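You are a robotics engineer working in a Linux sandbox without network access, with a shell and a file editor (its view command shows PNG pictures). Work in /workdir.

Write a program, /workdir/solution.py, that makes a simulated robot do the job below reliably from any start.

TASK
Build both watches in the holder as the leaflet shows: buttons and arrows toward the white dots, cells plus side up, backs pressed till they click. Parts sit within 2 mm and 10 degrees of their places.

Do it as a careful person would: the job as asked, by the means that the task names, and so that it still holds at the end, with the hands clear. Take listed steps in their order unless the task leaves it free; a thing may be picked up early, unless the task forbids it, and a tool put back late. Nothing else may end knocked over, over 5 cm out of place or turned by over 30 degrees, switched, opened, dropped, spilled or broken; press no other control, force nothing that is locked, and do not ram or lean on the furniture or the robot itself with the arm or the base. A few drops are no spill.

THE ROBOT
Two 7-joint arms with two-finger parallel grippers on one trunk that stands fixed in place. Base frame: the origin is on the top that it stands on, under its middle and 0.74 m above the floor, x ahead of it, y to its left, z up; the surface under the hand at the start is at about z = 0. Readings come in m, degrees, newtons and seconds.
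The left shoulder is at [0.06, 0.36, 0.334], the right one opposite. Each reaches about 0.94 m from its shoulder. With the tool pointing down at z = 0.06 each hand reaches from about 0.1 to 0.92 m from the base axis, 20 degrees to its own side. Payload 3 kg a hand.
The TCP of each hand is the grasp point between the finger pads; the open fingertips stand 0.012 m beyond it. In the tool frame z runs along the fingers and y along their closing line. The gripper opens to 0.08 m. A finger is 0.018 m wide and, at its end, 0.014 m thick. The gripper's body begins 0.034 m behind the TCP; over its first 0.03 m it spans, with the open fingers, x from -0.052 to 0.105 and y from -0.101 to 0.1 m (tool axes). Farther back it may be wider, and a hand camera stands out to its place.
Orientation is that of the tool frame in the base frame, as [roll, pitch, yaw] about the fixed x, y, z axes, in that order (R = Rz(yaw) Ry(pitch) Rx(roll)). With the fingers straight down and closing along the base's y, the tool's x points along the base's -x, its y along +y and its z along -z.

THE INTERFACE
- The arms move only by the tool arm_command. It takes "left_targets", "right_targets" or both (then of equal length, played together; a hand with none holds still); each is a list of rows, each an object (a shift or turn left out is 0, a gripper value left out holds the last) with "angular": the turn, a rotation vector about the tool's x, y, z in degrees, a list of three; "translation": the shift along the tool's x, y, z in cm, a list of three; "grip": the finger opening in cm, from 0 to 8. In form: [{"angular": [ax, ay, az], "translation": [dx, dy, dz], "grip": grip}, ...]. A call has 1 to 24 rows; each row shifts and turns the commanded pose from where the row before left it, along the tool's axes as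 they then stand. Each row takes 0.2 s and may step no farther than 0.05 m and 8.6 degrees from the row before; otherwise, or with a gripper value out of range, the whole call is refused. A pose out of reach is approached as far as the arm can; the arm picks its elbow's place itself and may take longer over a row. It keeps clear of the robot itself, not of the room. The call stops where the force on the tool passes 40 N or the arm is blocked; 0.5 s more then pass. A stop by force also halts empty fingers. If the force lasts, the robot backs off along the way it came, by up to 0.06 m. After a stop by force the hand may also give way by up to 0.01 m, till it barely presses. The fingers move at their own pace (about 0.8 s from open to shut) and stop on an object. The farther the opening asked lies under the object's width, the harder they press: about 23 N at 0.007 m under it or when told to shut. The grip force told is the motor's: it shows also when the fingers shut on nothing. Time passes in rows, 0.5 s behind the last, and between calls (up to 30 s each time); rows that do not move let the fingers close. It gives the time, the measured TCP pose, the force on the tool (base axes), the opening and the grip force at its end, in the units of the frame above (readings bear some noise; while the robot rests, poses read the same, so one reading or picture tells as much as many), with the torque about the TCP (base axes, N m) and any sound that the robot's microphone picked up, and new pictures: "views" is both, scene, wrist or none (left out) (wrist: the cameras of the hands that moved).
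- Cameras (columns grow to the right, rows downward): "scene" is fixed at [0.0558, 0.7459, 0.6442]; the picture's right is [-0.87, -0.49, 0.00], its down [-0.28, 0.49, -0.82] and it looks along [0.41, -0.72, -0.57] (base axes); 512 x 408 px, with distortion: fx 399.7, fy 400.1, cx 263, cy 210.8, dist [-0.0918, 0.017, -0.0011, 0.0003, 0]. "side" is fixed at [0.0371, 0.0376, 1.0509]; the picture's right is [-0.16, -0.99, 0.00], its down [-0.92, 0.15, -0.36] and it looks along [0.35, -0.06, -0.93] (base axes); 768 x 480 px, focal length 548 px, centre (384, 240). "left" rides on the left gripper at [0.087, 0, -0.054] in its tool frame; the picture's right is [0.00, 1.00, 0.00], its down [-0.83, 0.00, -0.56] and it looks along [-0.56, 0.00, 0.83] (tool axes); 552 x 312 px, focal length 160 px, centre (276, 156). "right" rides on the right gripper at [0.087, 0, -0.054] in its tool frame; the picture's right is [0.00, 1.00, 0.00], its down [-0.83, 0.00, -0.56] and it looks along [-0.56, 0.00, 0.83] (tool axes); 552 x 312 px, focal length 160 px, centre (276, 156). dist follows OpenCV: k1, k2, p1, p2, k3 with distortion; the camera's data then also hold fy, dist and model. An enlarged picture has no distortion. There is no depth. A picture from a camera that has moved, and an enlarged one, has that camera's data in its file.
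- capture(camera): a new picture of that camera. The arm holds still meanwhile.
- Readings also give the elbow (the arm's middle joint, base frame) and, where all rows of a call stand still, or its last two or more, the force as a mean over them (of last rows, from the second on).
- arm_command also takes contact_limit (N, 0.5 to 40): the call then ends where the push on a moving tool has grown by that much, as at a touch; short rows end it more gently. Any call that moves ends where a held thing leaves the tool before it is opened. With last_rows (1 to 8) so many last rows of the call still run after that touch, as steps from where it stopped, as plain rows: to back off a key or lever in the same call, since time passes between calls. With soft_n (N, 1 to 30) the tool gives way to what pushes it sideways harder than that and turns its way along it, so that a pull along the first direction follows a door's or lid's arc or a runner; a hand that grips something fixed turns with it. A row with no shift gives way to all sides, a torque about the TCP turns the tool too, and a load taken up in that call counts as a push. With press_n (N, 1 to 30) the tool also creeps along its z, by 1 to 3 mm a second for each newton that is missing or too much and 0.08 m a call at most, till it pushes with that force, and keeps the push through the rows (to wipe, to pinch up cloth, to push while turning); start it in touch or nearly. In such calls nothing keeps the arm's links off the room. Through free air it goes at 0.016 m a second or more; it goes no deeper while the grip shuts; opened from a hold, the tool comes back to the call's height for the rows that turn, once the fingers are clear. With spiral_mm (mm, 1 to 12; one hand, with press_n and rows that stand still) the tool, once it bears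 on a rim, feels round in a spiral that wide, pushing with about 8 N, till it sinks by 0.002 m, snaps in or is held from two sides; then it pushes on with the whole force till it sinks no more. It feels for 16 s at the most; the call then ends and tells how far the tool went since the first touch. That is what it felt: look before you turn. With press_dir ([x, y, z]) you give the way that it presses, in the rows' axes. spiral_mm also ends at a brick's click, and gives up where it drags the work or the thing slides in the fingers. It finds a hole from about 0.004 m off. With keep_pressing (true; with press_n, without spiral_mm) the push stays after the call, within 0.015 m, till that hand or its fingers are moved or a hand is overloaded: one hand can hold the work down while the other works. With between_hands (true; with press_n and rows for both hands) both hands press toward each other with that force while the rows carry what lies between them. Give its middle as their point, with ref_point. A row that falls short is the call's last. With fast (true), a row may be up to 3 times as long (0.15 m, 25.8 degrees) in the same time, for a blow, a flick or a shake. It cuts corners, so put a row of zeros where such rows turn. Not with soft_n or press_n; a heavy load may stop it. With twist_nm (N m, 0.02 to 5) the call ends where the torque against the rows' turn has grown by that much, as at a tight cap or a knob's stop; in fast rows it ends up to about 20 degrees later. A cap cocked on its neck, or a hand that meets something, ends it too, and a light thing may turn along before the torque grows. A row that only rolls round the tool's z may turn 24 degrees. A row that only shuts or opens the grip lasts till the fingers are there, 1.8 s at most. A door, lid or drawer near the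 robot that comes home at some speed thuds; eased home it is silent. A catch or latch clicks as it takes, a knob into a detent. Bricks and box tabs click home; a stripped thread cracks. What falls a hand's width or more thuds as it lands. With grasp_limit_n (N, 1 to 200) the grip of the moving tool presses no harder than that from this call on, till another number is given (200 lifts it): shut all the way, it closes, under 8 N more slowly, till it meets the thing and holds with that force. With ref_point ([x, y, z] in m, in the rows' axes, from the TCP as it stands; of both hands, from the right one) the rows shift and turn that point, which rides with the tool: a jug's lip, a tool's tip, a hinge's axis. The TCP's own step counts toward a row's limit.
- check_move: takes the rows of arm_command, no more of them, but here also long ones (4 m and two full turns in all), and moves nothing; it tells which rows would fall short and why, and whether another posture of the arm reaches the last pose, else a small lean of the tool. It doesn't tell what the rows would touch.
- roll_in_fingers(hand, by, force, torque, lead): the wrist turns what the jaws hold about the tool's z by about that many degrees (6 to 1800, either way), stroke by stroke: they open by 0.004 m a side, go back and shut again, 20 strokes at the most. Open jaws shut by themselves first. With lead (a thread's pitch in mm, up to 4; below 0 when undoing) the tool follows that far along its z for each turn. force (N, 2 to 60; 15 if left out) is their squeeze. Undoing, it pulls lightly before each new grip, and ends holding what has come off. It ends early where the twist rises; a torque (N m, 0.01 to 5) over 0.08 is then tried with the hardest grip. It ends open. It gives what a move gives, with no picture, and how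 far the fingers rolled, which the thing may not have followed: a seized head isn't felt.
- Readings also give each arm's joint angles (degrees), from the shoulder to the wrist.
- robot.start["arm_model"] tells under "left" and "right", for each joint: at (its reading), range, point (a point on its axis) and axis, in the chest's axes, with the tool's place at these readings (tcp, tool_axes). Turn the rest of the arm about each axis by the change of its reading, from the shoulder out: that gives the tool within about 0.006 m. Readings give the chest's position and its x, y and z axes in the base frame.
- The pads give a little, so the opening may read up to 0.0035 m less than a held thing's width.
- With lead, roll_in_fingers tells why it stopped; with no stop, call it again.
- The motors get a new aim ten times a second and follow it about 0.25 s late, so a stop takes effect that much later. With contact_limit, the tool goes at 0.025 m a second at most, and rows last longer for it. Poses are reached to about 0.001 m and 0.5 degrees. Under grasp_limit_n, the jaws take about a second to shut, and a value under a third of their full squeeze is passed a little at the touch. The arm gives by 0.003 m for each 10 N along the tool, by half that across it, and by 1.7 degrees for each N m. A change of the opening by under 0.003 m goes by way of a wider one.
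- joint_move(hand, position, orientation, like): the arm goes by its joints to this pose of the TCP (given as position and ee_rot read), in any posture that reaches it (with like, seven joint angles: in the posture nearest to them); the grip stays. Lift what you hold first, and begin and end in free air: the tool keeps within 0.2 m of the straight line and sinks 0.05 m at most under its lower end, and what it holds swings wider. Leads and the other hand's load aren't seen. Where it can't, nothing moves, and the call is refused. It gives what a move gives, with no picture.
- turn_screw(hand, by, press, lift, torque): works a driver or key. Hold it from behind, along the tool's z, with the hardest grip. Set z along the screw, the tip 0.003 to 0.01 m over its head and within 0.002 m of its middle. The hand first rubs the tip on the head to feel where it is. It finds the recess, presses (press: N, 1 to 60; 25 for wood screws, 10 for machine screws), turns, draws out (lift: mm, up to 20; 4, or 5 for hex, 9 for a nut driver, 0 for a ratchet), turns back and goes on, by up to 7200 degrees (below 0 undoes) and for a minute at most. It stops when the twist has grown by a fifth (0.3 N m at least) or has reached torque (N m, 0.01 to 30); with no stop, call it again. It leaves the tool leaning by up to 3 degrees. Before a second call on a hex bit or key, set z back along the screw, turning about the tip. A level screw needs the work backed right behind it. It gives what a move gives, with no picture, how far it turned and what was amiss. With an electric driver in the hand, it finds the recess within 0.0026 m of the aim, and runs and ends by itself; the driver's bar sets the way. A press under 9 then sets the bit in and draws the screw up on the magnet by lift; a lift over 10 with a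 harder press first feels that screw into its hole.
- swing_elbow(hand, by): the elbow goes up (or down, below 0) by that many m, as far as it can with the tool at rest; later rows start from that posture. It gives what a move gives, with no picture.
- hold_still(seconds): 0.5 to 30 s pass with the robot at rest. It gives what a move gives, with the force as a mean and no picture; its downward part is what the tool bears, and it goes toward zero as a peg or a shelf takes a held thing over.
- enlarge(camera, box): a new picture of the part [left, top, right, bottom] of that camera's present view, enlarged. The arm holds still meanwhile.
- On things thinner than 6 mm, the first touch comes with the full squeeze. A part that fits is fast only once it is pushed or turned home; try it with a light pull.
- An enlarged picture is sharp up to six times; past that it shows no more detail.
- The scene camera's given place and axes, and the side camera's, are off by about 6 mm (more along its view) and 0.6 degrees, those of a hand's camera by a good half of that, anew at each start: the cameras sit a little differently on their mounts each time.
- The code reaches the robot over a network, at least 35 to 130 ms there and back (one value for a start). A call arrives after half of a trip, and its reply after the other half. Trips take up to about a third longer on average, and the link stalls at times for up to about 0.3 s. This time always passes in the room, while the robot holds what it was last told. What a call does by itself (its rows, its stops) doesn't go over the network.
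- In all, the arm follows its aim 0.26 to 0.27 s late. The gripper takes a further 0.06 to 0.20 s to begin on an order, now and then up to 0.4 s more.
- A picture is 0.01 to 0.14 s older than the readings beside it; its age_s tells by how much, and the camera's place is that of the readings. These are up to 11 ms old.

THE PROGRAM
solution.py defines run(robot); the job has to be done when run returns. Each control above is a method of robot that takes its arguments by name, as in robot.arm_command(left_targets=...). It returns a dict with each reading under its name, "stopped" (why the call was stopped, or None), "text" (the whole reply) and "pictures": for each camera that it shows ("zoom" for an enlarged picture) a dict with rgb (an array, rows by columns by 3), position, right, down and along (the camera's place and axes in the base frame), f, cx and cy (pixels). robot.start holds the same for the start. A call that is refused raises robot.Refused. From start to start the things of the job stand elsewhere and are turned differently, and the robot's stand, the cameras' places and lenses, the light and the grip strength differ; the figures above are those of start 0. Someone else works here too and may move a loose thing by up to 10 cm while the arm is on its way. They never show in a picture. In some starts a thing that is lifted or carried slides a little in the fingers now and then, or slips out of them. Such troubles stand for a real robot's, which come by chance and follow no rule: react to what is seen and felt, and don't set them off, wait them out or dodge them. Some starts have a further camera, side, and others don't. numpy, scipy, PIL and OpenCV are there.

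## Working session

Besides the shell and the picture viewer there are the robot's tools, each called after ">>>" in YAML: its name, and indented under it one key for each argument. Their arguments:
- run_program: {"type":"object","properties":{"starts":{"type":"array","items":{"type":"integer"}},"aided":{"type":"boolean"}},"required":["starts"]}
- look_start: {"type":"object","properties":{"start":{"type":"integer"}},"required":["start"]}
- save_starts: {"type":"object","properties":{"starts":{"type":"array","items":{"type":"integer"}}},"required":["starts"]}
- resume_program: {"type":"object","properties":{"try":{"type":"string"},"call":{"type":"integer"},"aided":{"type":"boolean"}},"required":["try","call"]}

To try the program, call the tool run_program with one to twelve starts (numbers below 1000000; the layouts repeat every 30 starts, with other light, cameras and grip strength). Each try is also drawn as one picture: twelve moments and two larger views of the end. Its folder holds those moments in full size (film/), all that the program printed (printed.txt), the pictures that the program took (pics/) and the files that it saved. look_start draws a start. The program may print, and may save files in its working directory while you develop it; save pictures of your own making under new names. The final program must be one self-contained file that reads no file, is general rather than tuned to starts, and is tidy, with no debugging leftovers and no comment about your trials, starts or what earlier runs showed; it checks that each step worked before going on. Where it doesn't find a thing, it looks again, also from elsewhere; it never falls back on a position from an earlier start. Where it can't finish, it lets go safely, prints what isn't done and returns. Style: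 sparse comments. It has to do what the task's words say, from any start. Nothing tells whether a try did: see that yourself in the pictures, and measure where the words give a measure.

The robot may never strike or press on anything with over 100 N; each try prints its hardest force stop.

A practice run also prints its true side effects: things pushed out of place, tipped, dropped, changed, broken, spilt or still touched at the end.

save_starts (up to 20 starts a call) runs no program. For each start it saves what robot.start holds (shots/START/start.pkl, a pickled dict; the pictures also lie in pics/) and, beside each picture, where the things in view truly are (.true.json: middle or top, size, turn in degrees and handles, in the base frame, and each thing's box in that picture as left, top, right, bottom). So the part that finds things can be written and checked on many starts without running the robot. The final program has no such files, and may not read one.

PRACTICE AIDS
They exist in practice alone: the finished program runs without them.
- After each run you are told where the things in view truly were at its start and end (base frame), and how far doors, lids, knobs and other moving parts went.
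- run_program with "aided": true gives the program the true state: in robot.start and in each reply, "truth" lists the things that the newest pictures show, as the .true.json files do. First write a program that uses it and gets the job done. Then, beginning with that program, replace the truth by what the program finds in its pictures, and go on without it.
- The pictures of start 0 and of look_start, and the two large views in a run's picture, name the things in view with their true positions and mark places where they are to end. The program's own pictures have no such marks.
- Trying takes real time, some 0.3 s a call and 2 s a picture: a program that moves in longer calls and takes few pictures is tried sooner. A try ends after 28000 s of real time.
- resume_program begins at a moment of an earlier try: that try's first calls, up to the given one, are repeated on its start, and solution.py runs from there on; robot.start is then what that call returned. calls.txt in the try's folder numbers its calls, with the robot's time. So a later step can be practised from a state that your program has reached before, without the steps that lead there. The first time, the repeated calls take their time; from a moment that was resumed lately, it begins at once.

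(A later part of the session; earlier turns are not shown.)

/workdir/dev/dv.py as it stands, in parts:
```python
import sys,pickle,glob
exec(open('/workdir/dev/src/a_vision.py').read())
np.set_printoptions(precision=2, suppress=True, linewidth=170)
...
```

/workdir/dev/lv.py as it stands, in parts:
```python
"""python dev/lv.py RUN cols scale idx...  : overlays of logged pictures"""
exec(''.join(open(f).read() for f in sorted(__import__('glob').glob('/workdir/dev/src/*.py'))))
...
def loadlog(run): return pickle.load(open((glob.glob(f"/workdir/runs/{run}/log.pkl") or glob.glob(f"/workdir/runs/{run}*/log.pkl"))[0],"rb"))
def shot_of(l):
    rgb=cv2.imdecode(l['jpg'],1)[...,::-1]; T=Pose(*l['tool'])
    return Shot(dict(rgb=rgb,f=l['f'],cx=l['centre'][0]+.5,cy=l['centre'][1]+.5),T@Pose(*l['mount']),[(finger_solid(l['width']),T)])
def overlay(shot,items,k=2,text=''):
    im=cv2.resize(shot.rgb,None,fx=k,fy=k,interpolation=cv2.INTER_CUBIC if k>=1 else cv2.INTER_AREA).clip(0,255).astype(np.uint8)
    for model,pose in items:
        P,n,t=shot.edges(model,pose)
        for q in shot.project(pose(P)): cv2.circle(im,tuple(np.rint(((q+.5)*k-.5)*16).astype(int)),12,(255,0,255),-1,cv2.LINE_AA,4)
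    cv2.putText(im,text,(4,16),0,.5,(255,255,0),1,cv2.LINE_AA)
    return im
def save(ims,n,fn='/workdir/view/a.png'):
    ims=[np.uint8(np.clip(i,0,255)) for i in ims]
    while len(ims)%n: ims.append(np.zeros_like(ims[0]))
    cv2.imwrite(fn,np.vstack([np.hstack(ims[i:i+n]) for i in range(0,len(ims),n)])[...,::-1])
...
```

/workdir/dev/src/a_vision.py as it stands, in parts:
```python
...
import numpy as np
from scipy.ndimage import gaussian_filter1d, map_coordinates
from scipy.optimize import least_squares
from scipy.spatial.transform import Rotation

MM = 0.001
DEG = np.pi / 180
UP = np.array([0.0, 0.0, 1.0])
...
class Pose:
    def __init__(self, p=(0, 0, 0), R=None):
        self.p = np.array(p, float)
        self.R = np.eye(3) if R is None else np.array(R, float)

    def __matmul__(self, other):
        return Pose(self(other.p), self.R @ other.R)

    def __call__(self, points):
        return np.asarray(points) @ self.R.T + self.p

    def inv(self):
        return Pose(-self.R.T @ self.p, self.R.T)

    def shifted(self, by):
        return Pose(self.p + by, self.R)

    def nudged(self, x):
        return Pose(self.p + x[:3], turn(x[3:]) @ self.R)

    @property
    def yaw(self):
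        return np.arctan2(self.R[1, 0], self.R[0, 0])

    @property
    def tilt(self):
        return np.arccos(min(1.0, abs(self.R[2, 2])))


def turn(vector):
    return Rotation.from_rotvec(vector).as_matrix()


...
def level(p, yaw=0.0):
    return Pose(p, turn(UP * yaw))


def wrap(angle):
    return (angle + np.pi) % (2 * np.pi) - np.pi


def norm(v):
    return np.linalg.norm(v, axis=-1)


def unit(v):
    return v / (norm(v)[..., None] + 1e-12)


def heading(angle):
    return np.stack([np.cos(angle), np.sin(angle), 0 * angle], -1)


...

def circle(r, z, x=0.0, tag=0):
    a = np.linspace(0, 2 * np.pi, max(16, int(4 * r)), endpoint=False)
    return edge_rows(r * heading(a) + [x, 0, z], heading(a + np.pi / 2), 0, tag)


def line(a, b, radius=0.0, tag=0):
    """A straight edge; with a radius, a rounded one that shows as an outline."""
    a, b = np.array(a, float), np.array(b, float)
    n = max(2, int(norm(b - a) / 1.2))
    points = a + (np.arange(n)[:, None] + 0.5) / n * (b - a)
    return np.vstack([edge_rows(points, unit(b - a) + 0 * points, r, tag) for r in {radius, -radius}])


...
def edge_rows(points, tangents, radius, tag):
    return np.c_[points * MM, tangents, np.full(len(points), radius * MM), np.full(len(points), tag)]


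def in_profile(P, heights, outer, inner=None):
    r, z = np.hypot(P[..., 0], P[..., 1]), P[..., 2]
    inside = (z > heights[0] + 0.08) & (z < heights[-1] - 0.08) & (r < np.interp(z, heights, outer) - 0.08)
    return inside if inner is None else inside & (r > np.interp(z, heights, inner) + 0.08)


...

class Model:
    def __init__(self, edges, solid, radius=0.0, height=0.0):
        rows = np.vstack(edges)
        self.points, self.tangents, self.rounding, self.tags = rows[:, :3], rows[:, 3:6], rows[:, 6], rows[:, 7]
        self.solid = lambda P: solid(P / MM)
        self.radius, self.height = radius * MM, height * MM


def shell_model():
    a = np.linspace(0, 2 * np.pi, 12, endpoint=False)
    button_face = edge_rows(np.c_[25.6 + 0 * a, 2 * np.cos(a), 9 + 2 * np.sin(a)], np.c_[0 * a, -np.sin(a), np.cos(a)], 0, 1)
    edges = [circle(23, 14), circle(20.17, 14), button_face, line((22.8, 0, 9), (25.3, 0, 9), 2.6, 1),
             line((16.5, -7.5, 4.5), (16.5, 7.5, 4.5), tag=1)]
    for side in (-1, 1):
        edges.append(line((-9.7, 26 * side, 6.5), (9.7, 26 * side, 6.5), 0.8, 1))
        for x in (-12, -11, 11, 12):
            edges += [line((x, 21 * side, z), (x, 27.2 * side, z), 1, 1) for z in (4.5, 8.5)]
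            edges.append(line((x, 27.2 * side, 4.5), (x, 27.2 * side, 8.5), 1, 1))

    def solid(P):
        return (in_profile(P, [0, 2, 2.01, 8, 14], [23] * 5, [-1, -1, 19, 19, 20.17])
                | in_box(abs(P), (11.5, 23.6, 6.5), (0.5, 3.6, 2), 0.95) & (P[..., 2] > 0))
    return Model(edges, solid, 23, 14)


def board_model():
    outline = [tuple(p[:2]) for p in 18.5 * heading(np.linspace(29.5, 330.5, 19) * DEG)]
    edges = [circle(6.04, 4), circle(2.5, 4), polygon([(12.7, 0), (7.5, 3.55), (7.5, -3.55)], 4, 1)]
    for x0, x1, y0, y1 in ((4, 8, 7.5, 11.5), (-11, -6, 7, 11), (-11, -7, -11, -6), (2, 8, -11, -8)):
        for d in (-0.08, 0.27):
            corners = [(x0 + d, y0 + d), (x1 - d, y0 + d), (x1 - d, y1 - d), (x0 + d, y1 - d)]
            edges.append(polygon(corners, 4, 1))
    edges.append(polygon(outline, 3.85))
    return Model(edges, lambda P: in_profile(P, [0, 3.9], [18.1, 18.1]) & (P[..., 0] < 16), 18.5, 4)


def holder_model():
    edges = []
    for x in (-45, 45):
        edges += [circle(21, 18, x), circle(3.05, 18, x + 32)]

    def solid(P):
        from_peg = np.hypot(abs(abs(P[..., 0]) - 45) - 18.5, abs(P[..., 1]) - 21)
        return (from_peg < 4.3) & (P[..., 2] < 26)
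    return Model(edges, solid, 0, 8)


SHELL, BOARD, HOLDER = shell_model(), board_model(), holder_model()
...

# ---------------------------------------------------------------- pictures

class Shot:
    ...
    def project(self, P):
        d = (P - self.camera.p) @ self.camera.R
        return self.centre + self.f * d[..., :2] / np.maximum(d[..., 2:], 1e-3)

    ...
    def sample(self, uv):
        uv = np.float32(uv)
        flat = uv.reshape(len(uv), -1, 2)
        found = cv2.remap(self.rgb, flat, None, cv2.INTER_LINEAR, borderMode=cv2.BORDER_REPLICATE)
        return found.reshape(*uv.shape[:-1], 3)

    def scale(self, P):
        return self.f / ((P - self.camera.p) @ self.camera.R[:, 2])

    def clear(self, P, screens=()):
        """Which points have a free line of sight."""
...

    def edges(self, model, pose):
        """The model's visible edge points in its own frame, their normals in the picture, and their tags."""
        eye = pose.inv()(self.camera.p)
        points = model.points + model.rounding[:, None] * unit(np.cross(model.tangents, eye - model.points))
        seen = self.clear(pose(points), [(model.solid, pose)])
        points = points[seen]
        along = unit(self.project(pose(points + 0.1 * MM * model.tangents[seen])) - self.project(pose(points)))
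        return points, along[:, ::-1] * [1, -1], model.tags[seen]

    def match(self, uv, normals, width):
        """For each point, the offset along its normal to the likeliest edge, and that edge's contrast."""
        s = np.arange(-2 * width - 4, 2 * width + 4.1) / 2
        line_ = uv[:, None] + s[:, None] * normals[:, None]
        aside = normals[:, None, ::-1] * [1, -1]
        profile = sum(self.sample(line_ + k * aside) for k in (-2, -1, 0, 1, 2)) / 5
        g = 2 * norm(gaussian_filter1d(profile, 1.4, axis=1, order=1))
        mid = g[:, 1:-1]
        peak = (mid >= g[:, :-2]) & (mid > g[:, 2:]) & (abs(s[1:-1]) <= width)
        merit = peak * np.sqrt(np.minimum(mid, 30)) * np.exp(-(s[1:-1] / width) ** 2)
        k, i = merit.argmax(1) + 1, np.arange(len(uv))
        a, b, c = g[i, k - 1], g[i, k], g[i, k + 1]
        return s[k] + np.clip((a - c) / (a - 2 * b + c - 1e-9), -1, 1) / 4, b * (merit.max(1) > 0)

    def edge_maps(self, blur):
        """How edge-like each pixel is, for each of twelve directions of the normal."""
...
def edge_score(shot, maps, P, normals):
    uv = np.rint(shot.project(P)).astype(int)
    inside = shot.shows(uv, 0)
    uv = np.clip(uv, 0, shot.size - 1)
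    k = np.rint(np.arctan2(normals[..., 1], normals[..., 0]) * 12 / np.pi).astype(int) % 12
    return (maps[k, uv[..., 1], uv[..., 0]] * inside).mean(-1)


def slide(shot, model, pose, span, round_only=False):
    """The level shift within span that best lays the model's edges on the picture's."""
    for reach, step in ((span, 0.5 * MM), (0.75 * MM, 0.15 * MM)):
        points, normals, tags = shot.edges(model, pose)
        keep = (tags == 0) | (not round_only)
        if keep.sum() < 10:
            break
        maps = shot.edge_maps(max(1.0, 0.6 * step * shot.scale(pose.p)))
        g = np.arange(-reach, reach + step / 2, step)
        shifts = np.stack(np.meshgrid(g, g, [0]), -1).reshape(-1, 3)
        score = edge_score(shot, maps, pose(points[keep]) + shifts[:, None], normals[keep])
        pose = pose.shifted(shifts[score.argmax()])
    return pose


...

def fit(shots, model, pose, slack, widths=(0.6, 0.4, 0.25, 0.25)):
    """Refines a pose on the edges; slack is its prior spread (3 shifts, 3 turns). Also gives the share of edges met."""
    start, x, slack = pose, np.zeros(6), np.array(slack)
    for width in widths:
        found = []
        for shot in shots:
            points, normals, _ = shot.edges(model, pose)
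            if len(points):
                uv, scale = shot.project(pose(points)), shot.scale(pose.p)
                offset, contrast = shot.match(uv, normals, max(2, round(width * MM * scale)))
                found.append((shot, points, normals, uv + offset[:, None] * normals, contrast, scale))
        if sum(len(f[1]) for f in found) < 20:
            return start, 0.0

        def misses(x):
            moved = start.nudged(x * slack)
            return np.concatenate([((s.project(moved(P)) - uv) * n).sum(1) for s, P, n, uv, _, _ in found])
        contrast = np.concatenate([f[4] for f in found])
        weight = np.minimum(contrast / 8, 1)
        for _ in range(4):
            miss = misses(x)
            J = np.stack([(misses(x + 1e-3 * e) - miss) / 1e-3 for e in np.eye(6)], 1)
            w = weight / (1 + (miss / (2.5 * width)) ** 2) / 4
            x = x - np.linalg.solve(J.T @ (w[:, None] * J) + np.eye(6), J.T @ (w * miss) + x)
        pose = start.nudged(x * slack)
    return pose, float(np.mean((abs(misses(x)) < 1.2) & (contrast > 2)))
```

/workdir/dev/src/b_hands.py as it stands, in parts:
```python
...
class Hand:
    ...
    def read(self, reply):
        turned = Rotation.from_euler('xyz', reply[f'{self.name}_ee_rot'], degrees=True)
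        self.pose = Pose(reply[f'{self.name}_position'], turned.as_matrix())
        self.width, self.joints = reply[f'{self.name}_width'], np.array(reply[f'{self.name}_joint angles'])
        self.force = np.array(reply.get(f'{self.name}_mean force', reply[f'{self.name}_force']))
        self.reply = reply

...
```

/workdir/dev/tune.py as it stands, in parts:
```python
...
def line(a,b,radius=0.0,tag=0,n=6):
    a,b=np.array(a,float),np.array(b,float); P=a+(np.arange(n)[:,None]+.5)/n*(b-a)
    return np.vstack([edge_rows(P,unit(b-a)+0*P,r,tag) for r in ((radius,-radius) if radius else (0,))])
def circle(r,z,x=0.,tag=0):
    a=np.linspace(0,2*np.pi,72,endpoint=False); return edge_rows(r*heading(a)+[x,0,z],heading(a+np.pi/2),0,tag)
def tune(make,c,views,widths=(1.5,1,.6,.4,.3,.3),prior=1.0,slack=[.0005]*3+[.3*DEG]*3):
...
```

View /workdir/view/a.png

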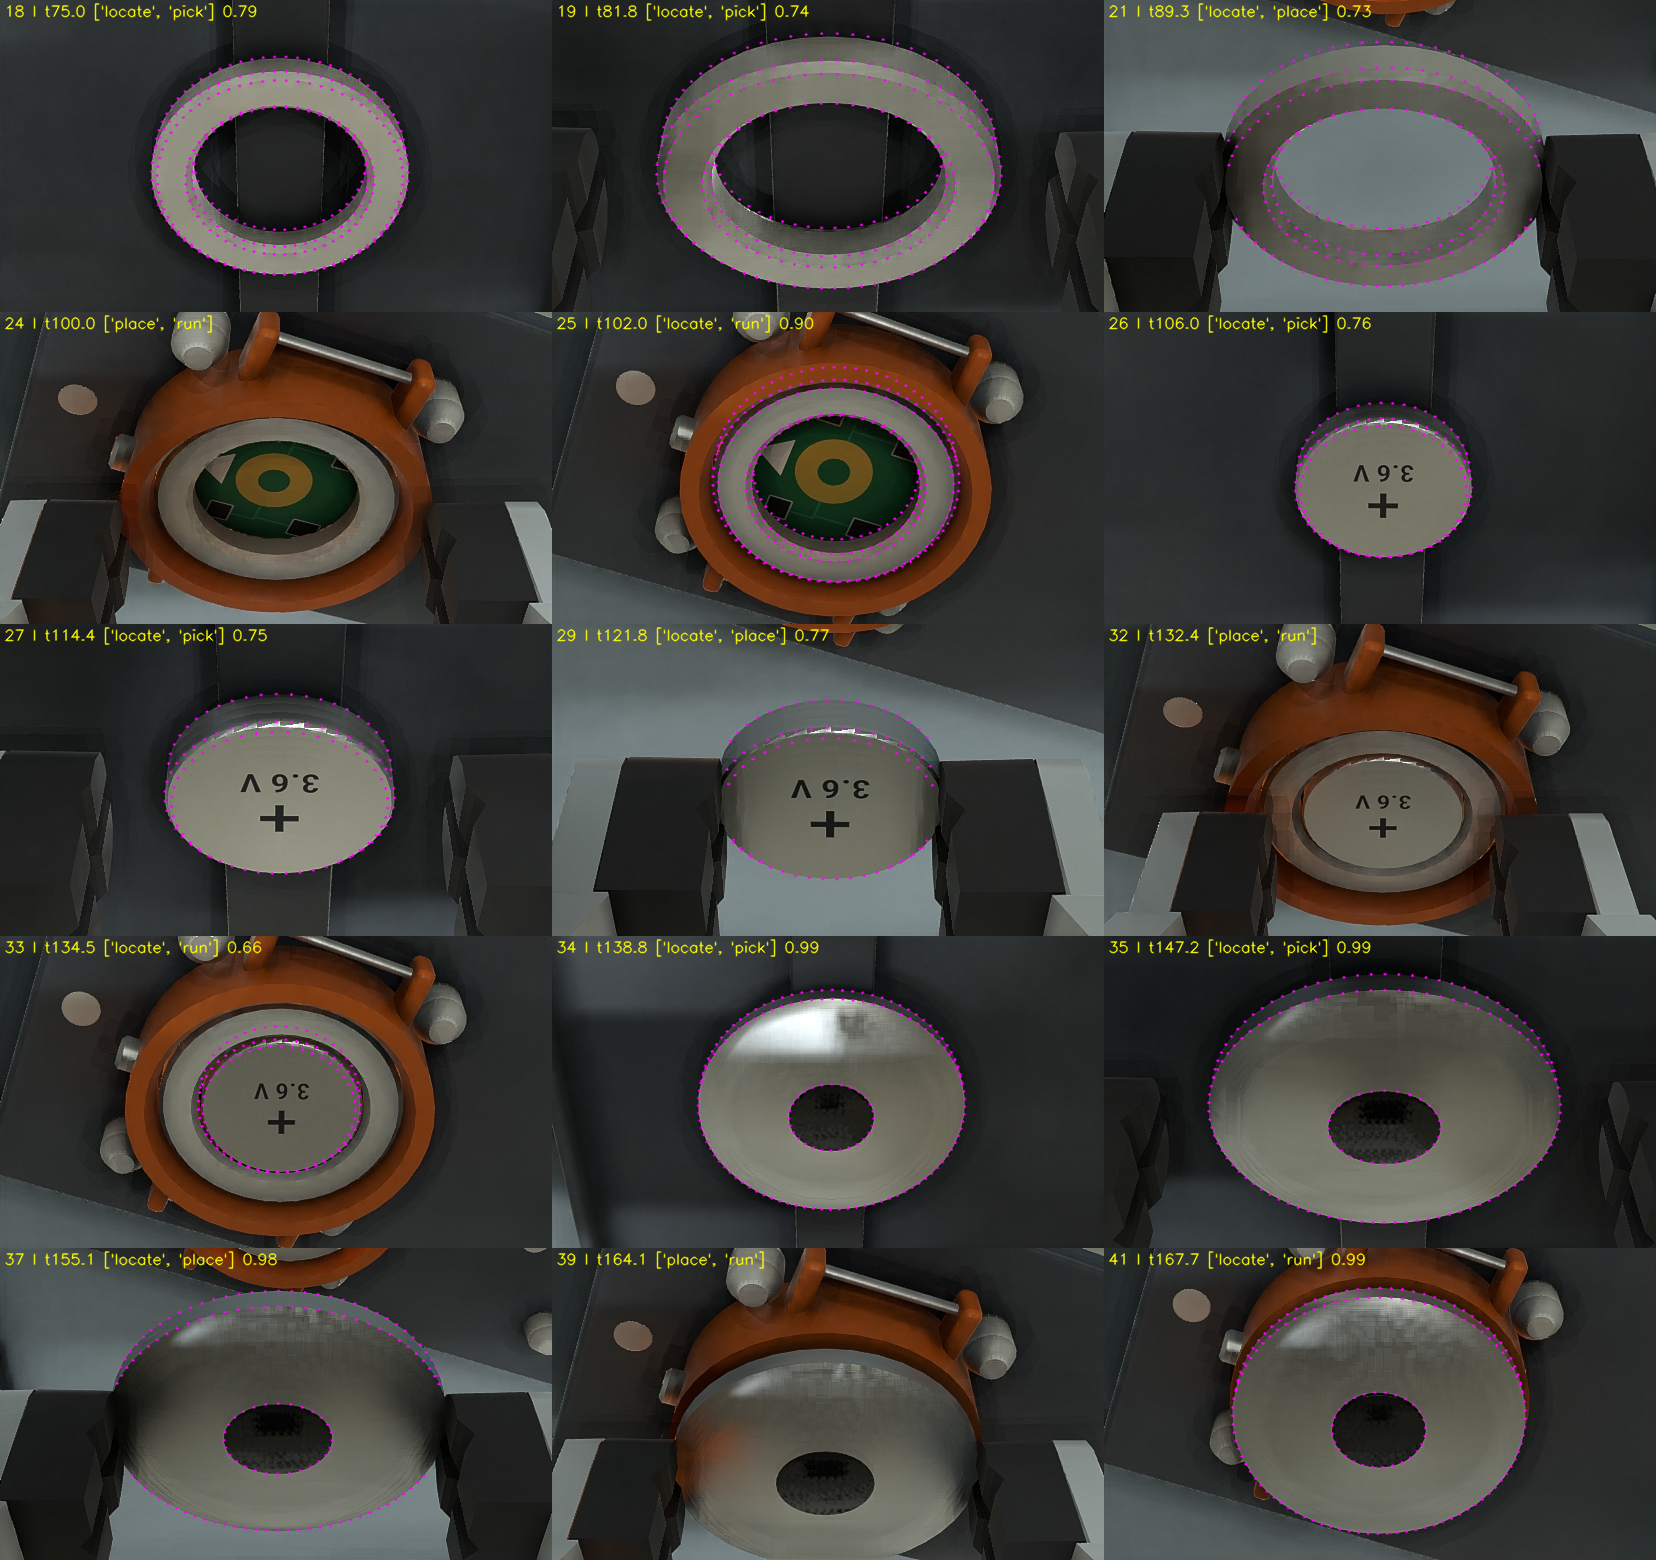

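```bash
cd /workdir && cat > dev/t4.py <<'E'
import sys; sys.path.insert(0,'dev')
from lv import *
src=open('dev/tune.py').read().split('\n',2)[2]; exec(src)
L=loadlog('009')
def V(i,M=None,shift=(0,0,0)):
    f=L[i]['fits'][-1]; q=Pose(*f[2]); return shot_of(L[i]),level(q.p+np.array(shift),q.yaw)
def ring(ra,rb,zb,rc,rd,zd):
    return Model([circle(ra,5),circle(rb,zb),circle(rc,5),circle(rd,zd)],lambda P: in_profile(P,[zb,5],[rb,ra],[rd,rc]))
vs=[V(i,shift=(0,0,-.0007)) for i in (18,19,20,21)]
M,ps=tune(ring,dict(ra=18.45,rb=18.5,zb=.5,rc=13.2,rd=12.7,zd=.3),vs,widths=(1,.6,.4,.3,.3),slack=[.001]*3+[.3*DEG]*3,prior=.3)
ims=[overlay(s,[(M,p)],1.5) for (s,_),p in zip(vs,ps)][:2]+[overlay(vs[3][0],[(M,ps[3])],1.5)]
def cell(ra,rb,zb,rc,zc):
    return Model([circle(ra,5),circle(rb,zb),circle(rc,zc)],lambda P: in_profile(P,[zc,zb,5],[rc,rb,ra]))
vs=[V(i,shift=(0,0,-.0004)) for i in (26,27,28,29)]
M,ps=tune(cell,dict(ra=11.8,rb=12.25,zb=4.55,rc=12.25,zc=.5),vs,widths=(.5,.4,.3,.3),slack=[.001]*3+[.3*DEG]*3,prior=.3)
ims+=[overlay(s,[(M,p)],1.5) for (s,_),p in zip(vs,ps)][1:2]+[overlay(vs[3][0],[(M,ps[3])],1.5)]
def holder(px,py,rt,zt,rp,w,l):
    E=[circle(21,18,45),circle(3.05,18,77)]
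    for x in (45-px,45+px):
        for y in (-py,py):
            c=circle(rt,zt,x)[::6]; c[:,1]+=y*MM; E+=[c,line((x,y,18.5),(x,y,22),rp)]
    E+=[line((0,w,18),(80,w,18),n=30),line((0,-w,18),(80,-w,18),n=30),line((l,-30,18),(l,30,18),n=30)]
    return Model(E,lambda P:np.zeros(P.shape[:-1],bool))
vs=[V(6)]
M,ps=tune(holder,dict(px=18.5,py=21,rt=2.2,zt=26,rp=4,w=38,l=85),vs,widths=(1,.6,.4,.3,.3))
ims+=[overlay(vs[0][0],[(M,ps[0])],1.5)]
save(ims,2)
E
python dev/t4.py
```

```text
{'ra': 18.5, 'rb': 18.5, 'zb': 1.65, 'rc': 12.62, 'rd': 12.67, 'zd': 1.69}
   [ 339.18 -150.73   11.93] yaw -90.00 tilt [-0.09 -0.01]
   [ 339.09 -150.92   11.53] yaw -90.00 tilt [ 0.39 -0.02]
   [ 338.8  -151.13   62.61] yaw -90.00 tilt [-0.25  0.2 ]
   [352.44 -24.52  81.16] yaw -90.05 tilt [-0.17  0.24]
{'ra': 11.92, 'rb': 12.28, 'zb': 4.61, 'rc': 12.26, 'zc': 0.88}
   [ 277.73 -150.79   12.37] yaw -90.00 tilt [ 0.18 -0.16]
   [ 277.77 -150.94   12.34] yaw -90.00 tilt [ 0.01 -0.03]
   [ 278.26 -150.58   62.18] yaw -90.00 tilt [ 0.17 -0.01]
   [351.39 -25.08  81.48] yaw -90.06 tilt [ 0.1  -0.02]
{'px': 18.33, 'py': 20.61, 'rt': 2.29, 'zt': 25.51, 'rp': 4.02, 'w': 38.05, 'l': 84.71}
   [368.64  16.82   0.46] yaw -111.33 tilt [-0.73 -0.21]
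```

View /workdir/view/a.png

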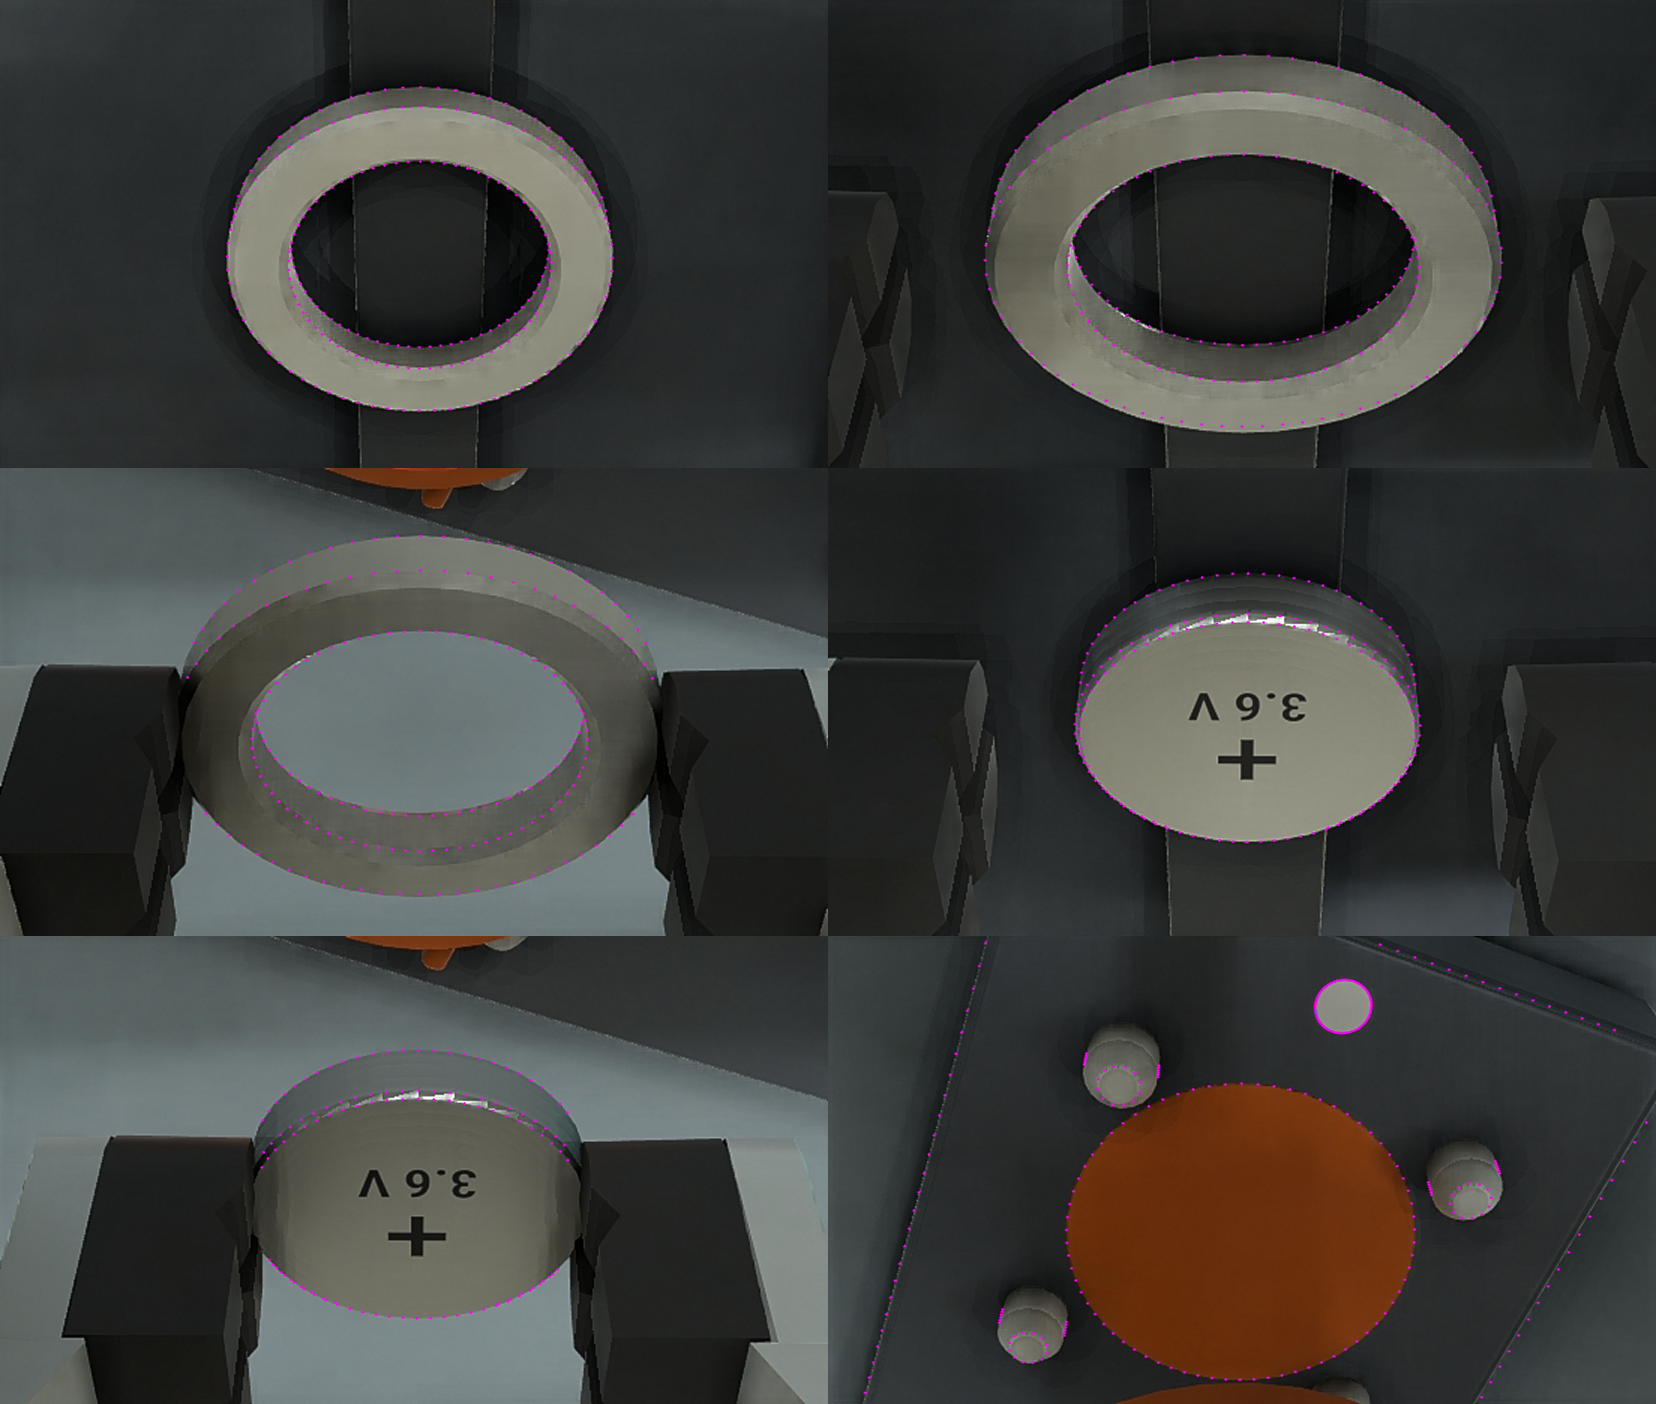

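```bash
cd /workdir && cat > dev/t4.py <<'E'
import sys; sys.path.insert(0,'dev')
from lv import *
src=open('dev/tune.py').read().split('\n',2)[2]; exec(src)
L=loadlog('009')
H=Pose(*L[6]['fits'][-1][2]); H=level(H.p,H.yaw); S=Pose(*L[9]['fits'][-1][2])
def holder(px,py,rt,zt,rp,zs,w,l):
    E=[circle(21,18,45),circle(3.05,18,77)[::4]]
    for x in (45-px,45+px):
        for y in (-py,py):
            c=np.r_[circle(rt,zt,x)[::6],circle(rp,zs,x)[::4]]; c[:,1]+=y*MM; E+=[c,line((x,y,18.5),(x,y,21.5),rp,n=3)]
    E+=[line((0,w,18),(80,w,18),n=30),line((0,-w,18),(80,-w,18),n=30),line((l,-30,18),(l,30,18),n=30)]
    def solid(P):
        return np.hypot(abs(abs(P[...,0])-45)-px,abs(P[...,1])-py)<np.interp(P[...,2],[18,zs,zt,zt+.01],[rp,rp,rt,0])-.15
    return Model(E,solid)
vs=[(shot_of(L[6]),H)]
for i in (9,14,22,30):
    s=shot_of(L[i]); q=Pose(*L[i]['fits'][-1][2]); s.screens.append((SHELL.solid,q)); s.screens.append((lambda P:in_profile(P/MM,[-1,14],[23,23]),q)); vs.append((s,H.shifted(q.p-S.p)))
M,ps=tune(holder,dict(px=18.35,py=20.75,rt=1.8,zt=26,rp=4,zs=22,w=38,l=85),vs,widths=(1,.6,.4,.3,.3),slack=[.0005]*3+[.3*DEG]*3)
save([overlay(s,[(M,p)],1.5) for (s,_),p in zip(vs,ps)][:4],2)
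E
python dev/t4.py
```

```text
{'px': 18.4, 'py': 20.62, 'rt': 2.01, 'zt': 26.09, 'rp': 4.08, 'zs': 22.65, 'w': 37.68, 'l': 84.85}
   [368.49  16.88   0.36] yaw -111.34 tilt [-0.17 -0.31]
   [368.84  16.6    0.25] yaw -111.60 tilt [-0.57 -0.02]
   [367.68  17.47   0.31] yaw -111.17 tilt [ 0.47 -0.48]
   [367.49  17.11   0.02] yaw -111.28 tilt [ 1.05 -0.12]
   [367.59  16.93  -0.1 ] yaw -111.30 tilt [ 1.07 -0.07]
```

View /workdir/view/a.png

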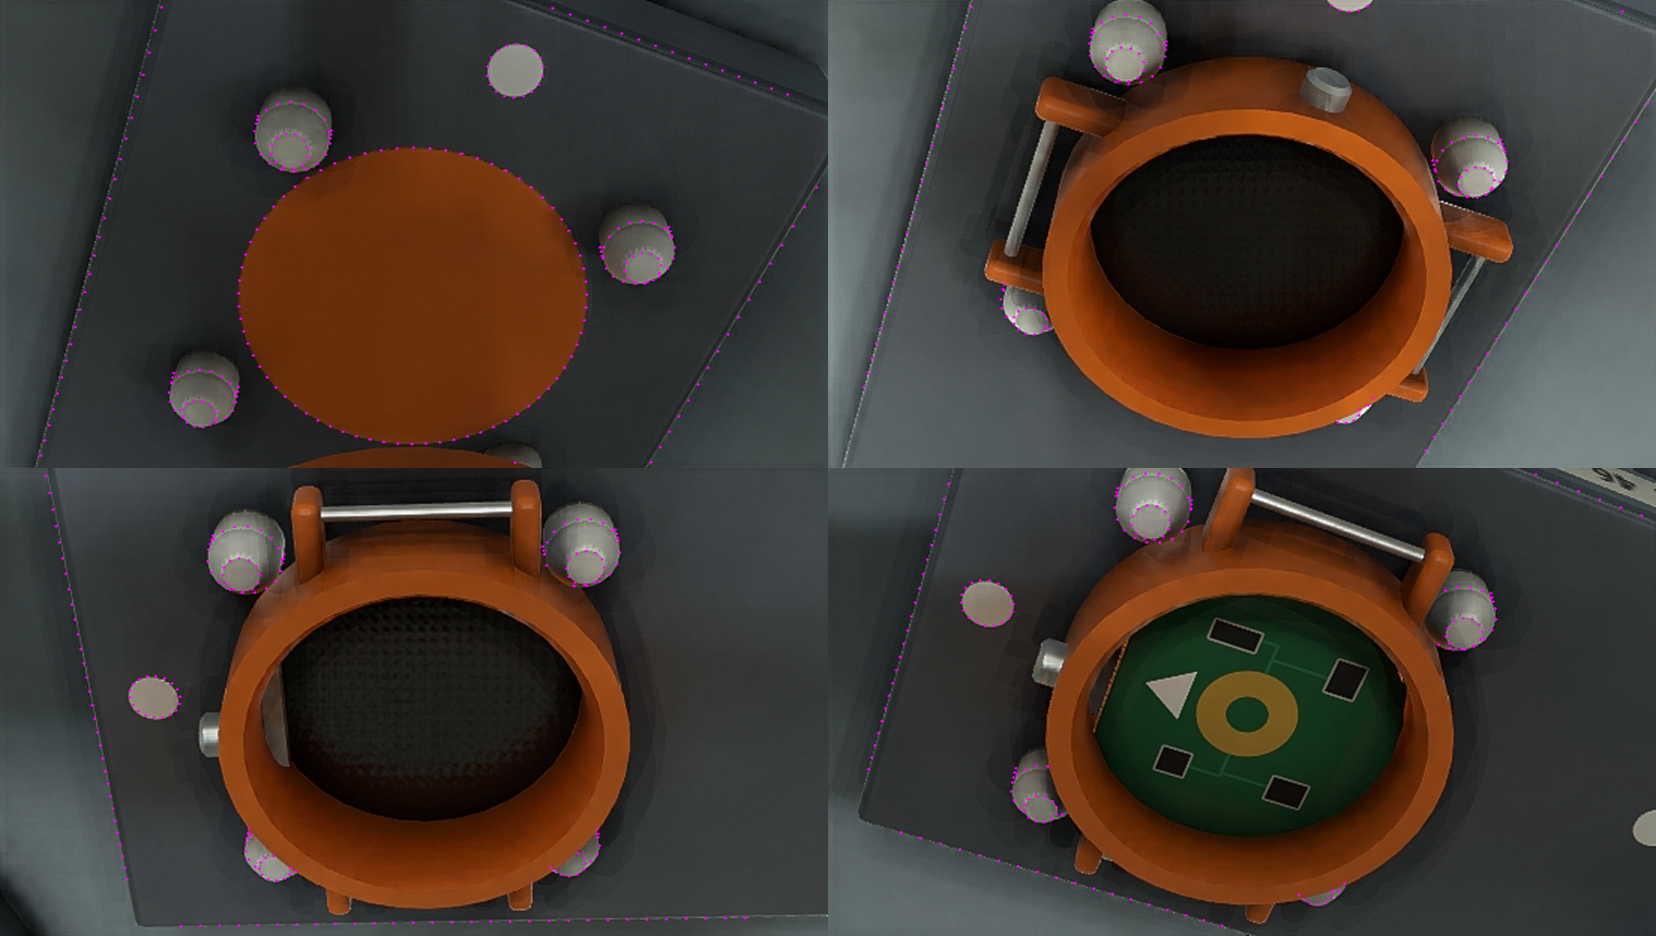

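```bash
cd /workdir
python - <<'E'
s=open('dev/src/a_vision.py').read()
a=s.index('def circle('); b=s.index('def line(')
s=s[:a]+'''def circle(r, z, x=0.0, y=0.0, tag=0):
    a = np.linspace(0, 2 * np.pi, max(12, int(4 * r)), endpoint=False)
    return edge_rows(r * heading(a) + [x, y, z], heading(a + np.pi / 2), 0, tag)


'''+s[b:]
a=s.index('class Model:'); b=s.index('def shell_model')
s=s[:a]+'''class Model:
    """A thing's edges (tagged ones show how it is turned), its solid, and pale marks that tell front from rear."""

    def __init__(self, name, edges, solid, radius=0.0, height=0.0, marks=()):
        self.name, self.rows, self.solid = name, np.vstack(edges), lambda P: solid(P / MM)
        self.keyed = self.rows[:, 7].any()
        self.radius, self.height, self.marks = radius * MM, height * MM, np.array(marks) * MM

    def outline(self, pose, margin):
        rim = (self.radius + margin) * heading(np.arange(16) * np.pi / 8)
        return pose(np.r_[rim, rim + UP * self.height])


'''+s[b:]
s=s.replace("    return Model(edges, solid, 23, 14)","""    marks = [(17.7, -2, 4.6), (17.7, 0, 4.6), (17.7, 2, 4.6), (24.6, 0, 11.7), (25.7, 0, 9), (25.7, 0, 10.3)]
    return Model('shell', edges, solid, 23, 14, marks)""")
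s=s.replace("    return Model(edges, lambda P: in_profile(P, [0, 3.9]","    return Model('board', edges, lambda P: in_profile(P, [0, 3.9]")
a=s.index('def holder_model'); b=s.index('# ---------------------------------------------------------------- pictures')
s=s[:a]+'''def pad_model():
    edges = [circle(21, 0), circle(3.05, 0, 32, tag=1)]
    for x in (-18.4, 18.4):
        for y in (-20.6, 20.6):
            edges += [circle(4.05, 4.6, x, y, 1), line((x, y, 0.5), (x, y, 4), 4.05, 1)]

    def solid(P):
        return in_profile(P - np.sign(P) * [18.4, 20.6, 0], [0, 4.6, 8], [4.05, 4.05, 2])
    return Model('pad', edges, solid, 33, 8, [(32, 0, 0)])


SHELL, BOARD, PAD = shell_model(), board_model(), pad_model()
RING = Model('ring', [circle(r, z) for r in (18.5, 12.65) for z in (0.8, 4.2)] + [circle(17.7, 5), circle(13.45, 5)],
             lambda P: in_profile(P, [0, 0.8, 4.2, 5], [17.7, 18.5, 18.5, 17.7], [13.45, 12.65, 12.65, 13.45]), 18.5, 5)
CELL = Model('cell', [circle(11.9, 4.85), circle(12.27, 4.45), circle(12.27, 0.7)],
             lambda P: in_profile(P, [0, 0.7, 4.45, 4.85], [11.6, 12.27, 12.27, 11.9]), 12.25, 5)
BACK = Model('back', [circle(22, 4), circle(22, 1.3), circle(7, 5.3)],
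             lambda P: in_profile(P, [1.3, 4, 5.2], [22, 22, 7]), 22, 6)


'''+s[b:]
a=s.index('    def edges(self'); b=s.index('    def match(self')
s=s[:a]+'''    def edges(self, model, pose, tag=None):
        """The model's visible edge points in its own frame, and their normals in the picture."""
        rows = model.rows if tag is None else model.rows[model.rows[:, 7] == tag]
        points, tangents = rows[:, :3], rows[:, 3:6]
        points = points + rows[:, 6:7] * unit(np.cross(tangents, pose.inv()(self.camera.p) - points))
        seen = self.clear(pose(points), [(model.solid, pose)])
        points = points[seen]
        along = unit(self.project(pose(points + 0.1 * MM * tangents[seen])) - self.project(pose(points)))
        return points, along[:, ::-1] * [1, -1]

'''+s[b:]
a=s.index('def slide('); b=s.index('def fit(')
s=s[:a]+'''def slide(shot, model, pose, span, tag=None):
    """The level shift within span that best lays the model's edges on the picture's."""
    for reach, step in ((span, 0.5 * MM), (0.75 * MM, 0.15 * MM)):
        points, normals = shot.edges(model, pose, tag)
        if len(points) < 10:
            break
        maps = shot.edge_maps(max(1.0, 0.6 * step * shot.scale(pose.p)))
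        g = np.arange(-reach, reach + step / 2, step)
        shifts = np.stack(np.meshgrid(g, g, [0]), -1).reshape(-1, 3)
        pose = pose.shifted(shifts[edge_score(shot, maps, pose(points) + shifts[:, None], normals).argmax()])
    return pose


def spin(shot, model, pose):
    """The turn about the thing's own axis that best explains the picture."""
    maps = shot.edge_maps(max(1.0, 0.3 * MM * shot.scale(pose.p)))

    def edge_merit(turned):
        points, normals = shot.edges(model, turned, 1)
        return (edge_score(shot, maps, turned(points), normals) - 0.1) * len(points) if len(points) else 0

    def paleness(turned):
        marks = model.marks[shot.clear(turned(model.marks), [(model.solid, turned)])]
        if not len(marks):
            return 0
        here, *beside = (np.log(shot.sample(shot.project(turned.spun(a)(marks))).min(-1) + 10) for a in (0, 0.62, -0.62))
        return (here - np.maximum(*beside)).sum()
    best = max((pose.spun(angle) for angle in np.arange(0, 360, 2) * DEG), key=edge_merit)
    return max(best, best.spun(np.pi), key=paleness) if len(model.marks) else best


'''+s[b:]
s=s.replace('''    @property
    def yaw(self):''','''    def spun(self, angle):
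        return Pose(self.p, self.R @ turn(UP * angle))

    @property
    def yaw(self):''')
a=s.index('def fit(')
s=s[:a]+'''def fit(shot, model, pose, slack, widths=(0.6, 0.4, 0.25, 0.25), tag=None):
    """Refines a pose on the edges, given its spread in place and angle. Also gives the share of edges met."""
    start, x, slack = pose, np.zeros(6), np.repeat(slack, 3)
    for width in widths:
        points, normals = shot.edges(model, pose, tag)
        if len(points) < 20:
            return start, 0.0
        uv = shot.project(pose(points))
        offset, contrast = shot.match(uv, normals, max(2, round(width * MM * shot.scale(pose.p))))

        def misses(x):
            return ((shot.project(start.nudged(x * slack)(points)) - uv) * normals).sum(1) - offset
        for _ in range(4):
            miss = misses(x)
            J = np.stack([(misses(x + 1e-3 * e) - miss) / 1e-3 for e in np.eye(6)], 1)
            w = np.minimum(contrast / 8, 1) / (1 + (miss / (2.5 * width)) ** 2) / 4
            x = x - np.linalg.solve(J.T @ (w[:, None] * J) + np.eye(6), J.T @ (w * miss) + x)
        pose = start.nudged(x * slack)
    return pose, float(np.mean((abs(misses(x)) < 1.2) & (contrast > 2)))


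def locate(shot, model, guess, span, turning=False, slack=(2 * MM, 2 * DEG)):
    """Like fit, but from a guess that is off by up to span and, if turning, by any turn."""
    turning = turning and model.keyed
    pose = slide(shot, model, guess, span, 0 if turning else None)
    if turning:
        pose = spin(shot, model, fit(shot, model, pose, (slack[0], 0.5 * DEG), tag=0)[0])
    return fit(shot, model, pose, slack)
'''
s=s.replace("from scipy.ndimage import gaussian_filter1d, map_coordinates\nfrom scipy.optimize import least_squares\n","from scipy.ndimage import distance_transform_edt, gaussian_filter1d, maximum_filter, uniform_filter1d\n")
open('dev/src/a_vision.py','w').write(s)
s=open('dev/lv.py').read().replace('P,n,t=shot.edges','P,n=shot.edges'); open('dev/lv.py','w').write(s)
E
cat > dev/t5.py <<'E'
import sys,time; sys.path.insert(0,'dev')
from lv import *
STARTS=[0,1,2,7,9,10,13,14,20,22,26,27]
K=dict(shell=SHELL,board=BOARD,ring=RING,cell=CELL,cover=BACK); rng=np.random.default_rng(0)
from collections import defaultdict
D=defaultdict(list)
for st in STARTS:
    for l in loadlog(f'012_start{st}'):
        t=l.get('thing')
        if not t: continue
        M=K[t['name'].split()[-1]]; s=shot_of(l)
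        T=level((*t['centre'][:2],t['foot_top_z'][0]),t['yaw']*DEG); T=T@Pose(({SHELL:-1.3e-3,BOARD:1.15e-3}.get(M,0),0,0))
        ray=unit(T.p-s.camera.p); g=level(T.p+ray/ray[2]*rng.uniform(-1,1)*float(sys.argv[1])*MM+np.r_[rng.normal(0,.001,2),0]); t0=time.time()
        q,sh=locate(s,M,g,.005,True,(.006,2*DEG)); e=(q.p-T.p)*1e3; dy=wrap(q.yaw-T.yaw)/DEG if M.keyed else 0
        D[M.name].append([*e,dy,q.tilt/DEG,sh,time.time()-t0])
        if abs(dy)>4 or sh<.7 or norm(e)>6: print(st,t['name'],e,round(dy),sh)
for n,v in D.items(): v=np.array(v); print(n,len(v),'mean',v.mean(0),'sd',v.std(0),'min share',v[:,5].min())
E
python dev/t5.py 3; python dev/t5.py 12
```

```text
0 coin cell [ 1.17  0.84 -8.14] 0 0.990909090909091
0 coin cell [ 1.33 -1.04 -9.69] 0 0.8666666666666667
1 coin cell [-1.36  2.39 -7.32] 0 0.8166666666666667
1 coin cell [-0.88  0.21 -6.95] 0 0.8264462809917356
2 coin cell [-0.42 -0.25 -7.14] 0 0.8416666666666667
2 orange watch shell [0.52 1.51 0.07] -180 0.900990099009901
2 coin cell [-0.03 -1.21 -6.39] 0 0.8677685950413223
7 white spacer ring [-0.07 -1.38  2.86] 0 0.6527331189710611
7 white spacer ring [ 0.22 -1.25  2.51] 0 0.6198083067092651
9 white spacer ring [-0.46 -1.45  2.13] 0 0.6964856230031949
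9 coin cell [-0.68 -1.56 -8.25] 0 1.0
9 coin cell [-0.27 -3.06 -7.42] 0 0.8666666666666667
10 white spacer ring [-0.13  0.12  2.62] 0 0.6752411575562701
10 coin cell [-0.17  1.3  -7.25] 0 0.9083333333333333
10 white spacer ring [0.05 0.29 2.69] 0 0.6538461538461539
10 coin cell [ 0.13 -0.35 -6.3 ] 0 1.0
13 coin cell [-0.91 -0.64 -6.99] 0 0.825
13 coin cell [-1.55 -1.72 -5.75] 0 0.8099173553719008
14 coin cell [-1.69  0.12 -8.67] 0 0.9719626168224299
14 coin cell [-1.46 -1.48 -7.82] 0 0.85
20 white spacer ring [ 0.32 -0.11  3.55] 0 0.6153846153846154
20 white spacer ring [0.67 0.15 2.42] 0 0.6538461538461539
22 coin cell [-2.13  0.06 -5.61] 0 0.7933884297520661
26 coin cell [-2.58  0.75 -8.5 ] 0 0.8333333333333334
26 coin cell [-3.24 -0.62 -7.55] 0 0.875
27 white spacer ring [1.1  0.48 1.5 ] 0 0.6612903225806451
27 coin cell [ 0.9   1.44 -6.06] 0 0.8833333333333333
27 white spacer ring [1.85 0.36 3.  ] 0 0.6858974358974359
27 coin cell [ 0.86  0.85 -8.14] 0 1.0
board 24 mean [-0.08 -0.06  1.14  0.71  0.3   0.99  0.39] sd [0.77 0.74 1.42 1.98 0.14 0.02 0.04] min share 0.9482758620689655
ring 24 mean [ 0.01 -0.11  2.25  0.    0.67  0.77  0.13] sd [0.96 0.76 0.5  0.   0.26 0.1  0.02] min share 0.6153846153846154
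cell 24 mean [-0.54 -0.15 -6.82  0.    0.51  0.89  0.1 ] sd [1.19 1.17 1.46 0.   0.24 0.07 0.03] min share 0.7933884297520661
shell 23 mean [ 0.06  0.03 -0.56 -7.67  0.39  0.91  0.98] sd [ 1.11  0.69  0.6  36.65  0.2   0.03  0.2 ] min share 0.8422712933753943
back 24 mean [ 0.15 -0.12  0.23  0.    0.23  0.97  0.11] sd [1.02 0.5  0.79 0.   0.13 0.04 0.02] min share 0.8860759493670886
0 coin cell [ 1.17  0.83 -7.52] 0 0.9908256880733946
0 coin cell [  1.23  -1.5  -12.19] 0 0.8916666666666667
1 coin cell [ -1.83   3.25 -10.26] 0 0.925
2 coin cell [-0.79 -0.56 -9.24] 0 0.9083333333333333
2 orange watch shell [ 0.55  1.55 -0.01] -180 0.900990099009901
7 white spacer ring [-0.37 -1.87  4.86] 0 0.6366559485530546
7 white spacer ring [ 0.3  -1.21  1.95] 0 0.6217948717948718
9 teal watch shell [ 0.   -1.13 -1.52] -179 0.9003436426116839
9 white spacer ring [-0.4  -1.45  1.68] 0 0.6964856230031949
9 coin cell [ -0.71  -1.57 -10.74] 0 1.0
9 coin cell [-0.24 -2.88 -6.53] 0 0.8666666666666667
10 white spacer ring [-0.25  0.    3.35] 0 0.6752411575562701
10 white spacer ring [0.16 0.26 1.94] 0 0.6506410256410257
13 coin cell [ 1.03 -0.13  3.71] 0 0.65
13 coin cell [0.1  0.34 3.37] 0 0.6666666666666666
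14 coin cell [ -1.72   0.13 -10.14] 0 1.0
14 coin cell [-1.46 -1.5  -7.9 ] 0 0.85
20 white spacer ring [ 0.21 -0.13  4.29] 0 0.6217948717948718
20 white spacer ring [0.5  0.31 3.78] 0 0.6730769230769231
22 coin cell [-2.52  0.07 -6.81] 0 0.8347107438016529
26 coin cell [-2.59  0.75 -8.52] 0 0.8333333333333334
26 coin cell [-1.73 -0.97  6.9 ] 0 0.7
27 white spacer ring [1.12 0.53 1.3 ] 0 0.6419354838709678
27 coin cell [ 0.84  2.22 -8.63] 0 0.9
27 white spacer ring [1.67 0.22 4.67] 0 0.6538461538461539
board 24 mean [-0.08 -0.05  1.11  0.98  0.32  0.99  0.61] sd [0.77 0.73 1.44 1.68 0.15 0.02 0.22] min share 0.9482758620689655
ring 24 mean [-0.01 -0.13  2.46  0.    0.67  0.77  0.2 ] sd [0.94 0.83 1.02 0.   0.28 0.1  0.07] min share 0.6217948717948718
cell 24 mean [-0.34 -0.05 -5.07  0.    0.45  0.87  0.17] sd [1.14 1.22 4.7  0.   0.34 0.1  0.07] min share 0.65
shell 23 mean [  0.07   0.03  -0.56 -15.5    0.4    0.91   1.32] sd [ 1.11  0.69  0.61 50.62  0.2   0.03  0.39] min share 0.8422712933753943
back 24 mean [ 0.17 -0.12  0.19  0.    0.3   0.97  0.14] sd [1.02 0.54 0.96 0.   0.23 0.04 0.05] min share 0.879746835443038
```

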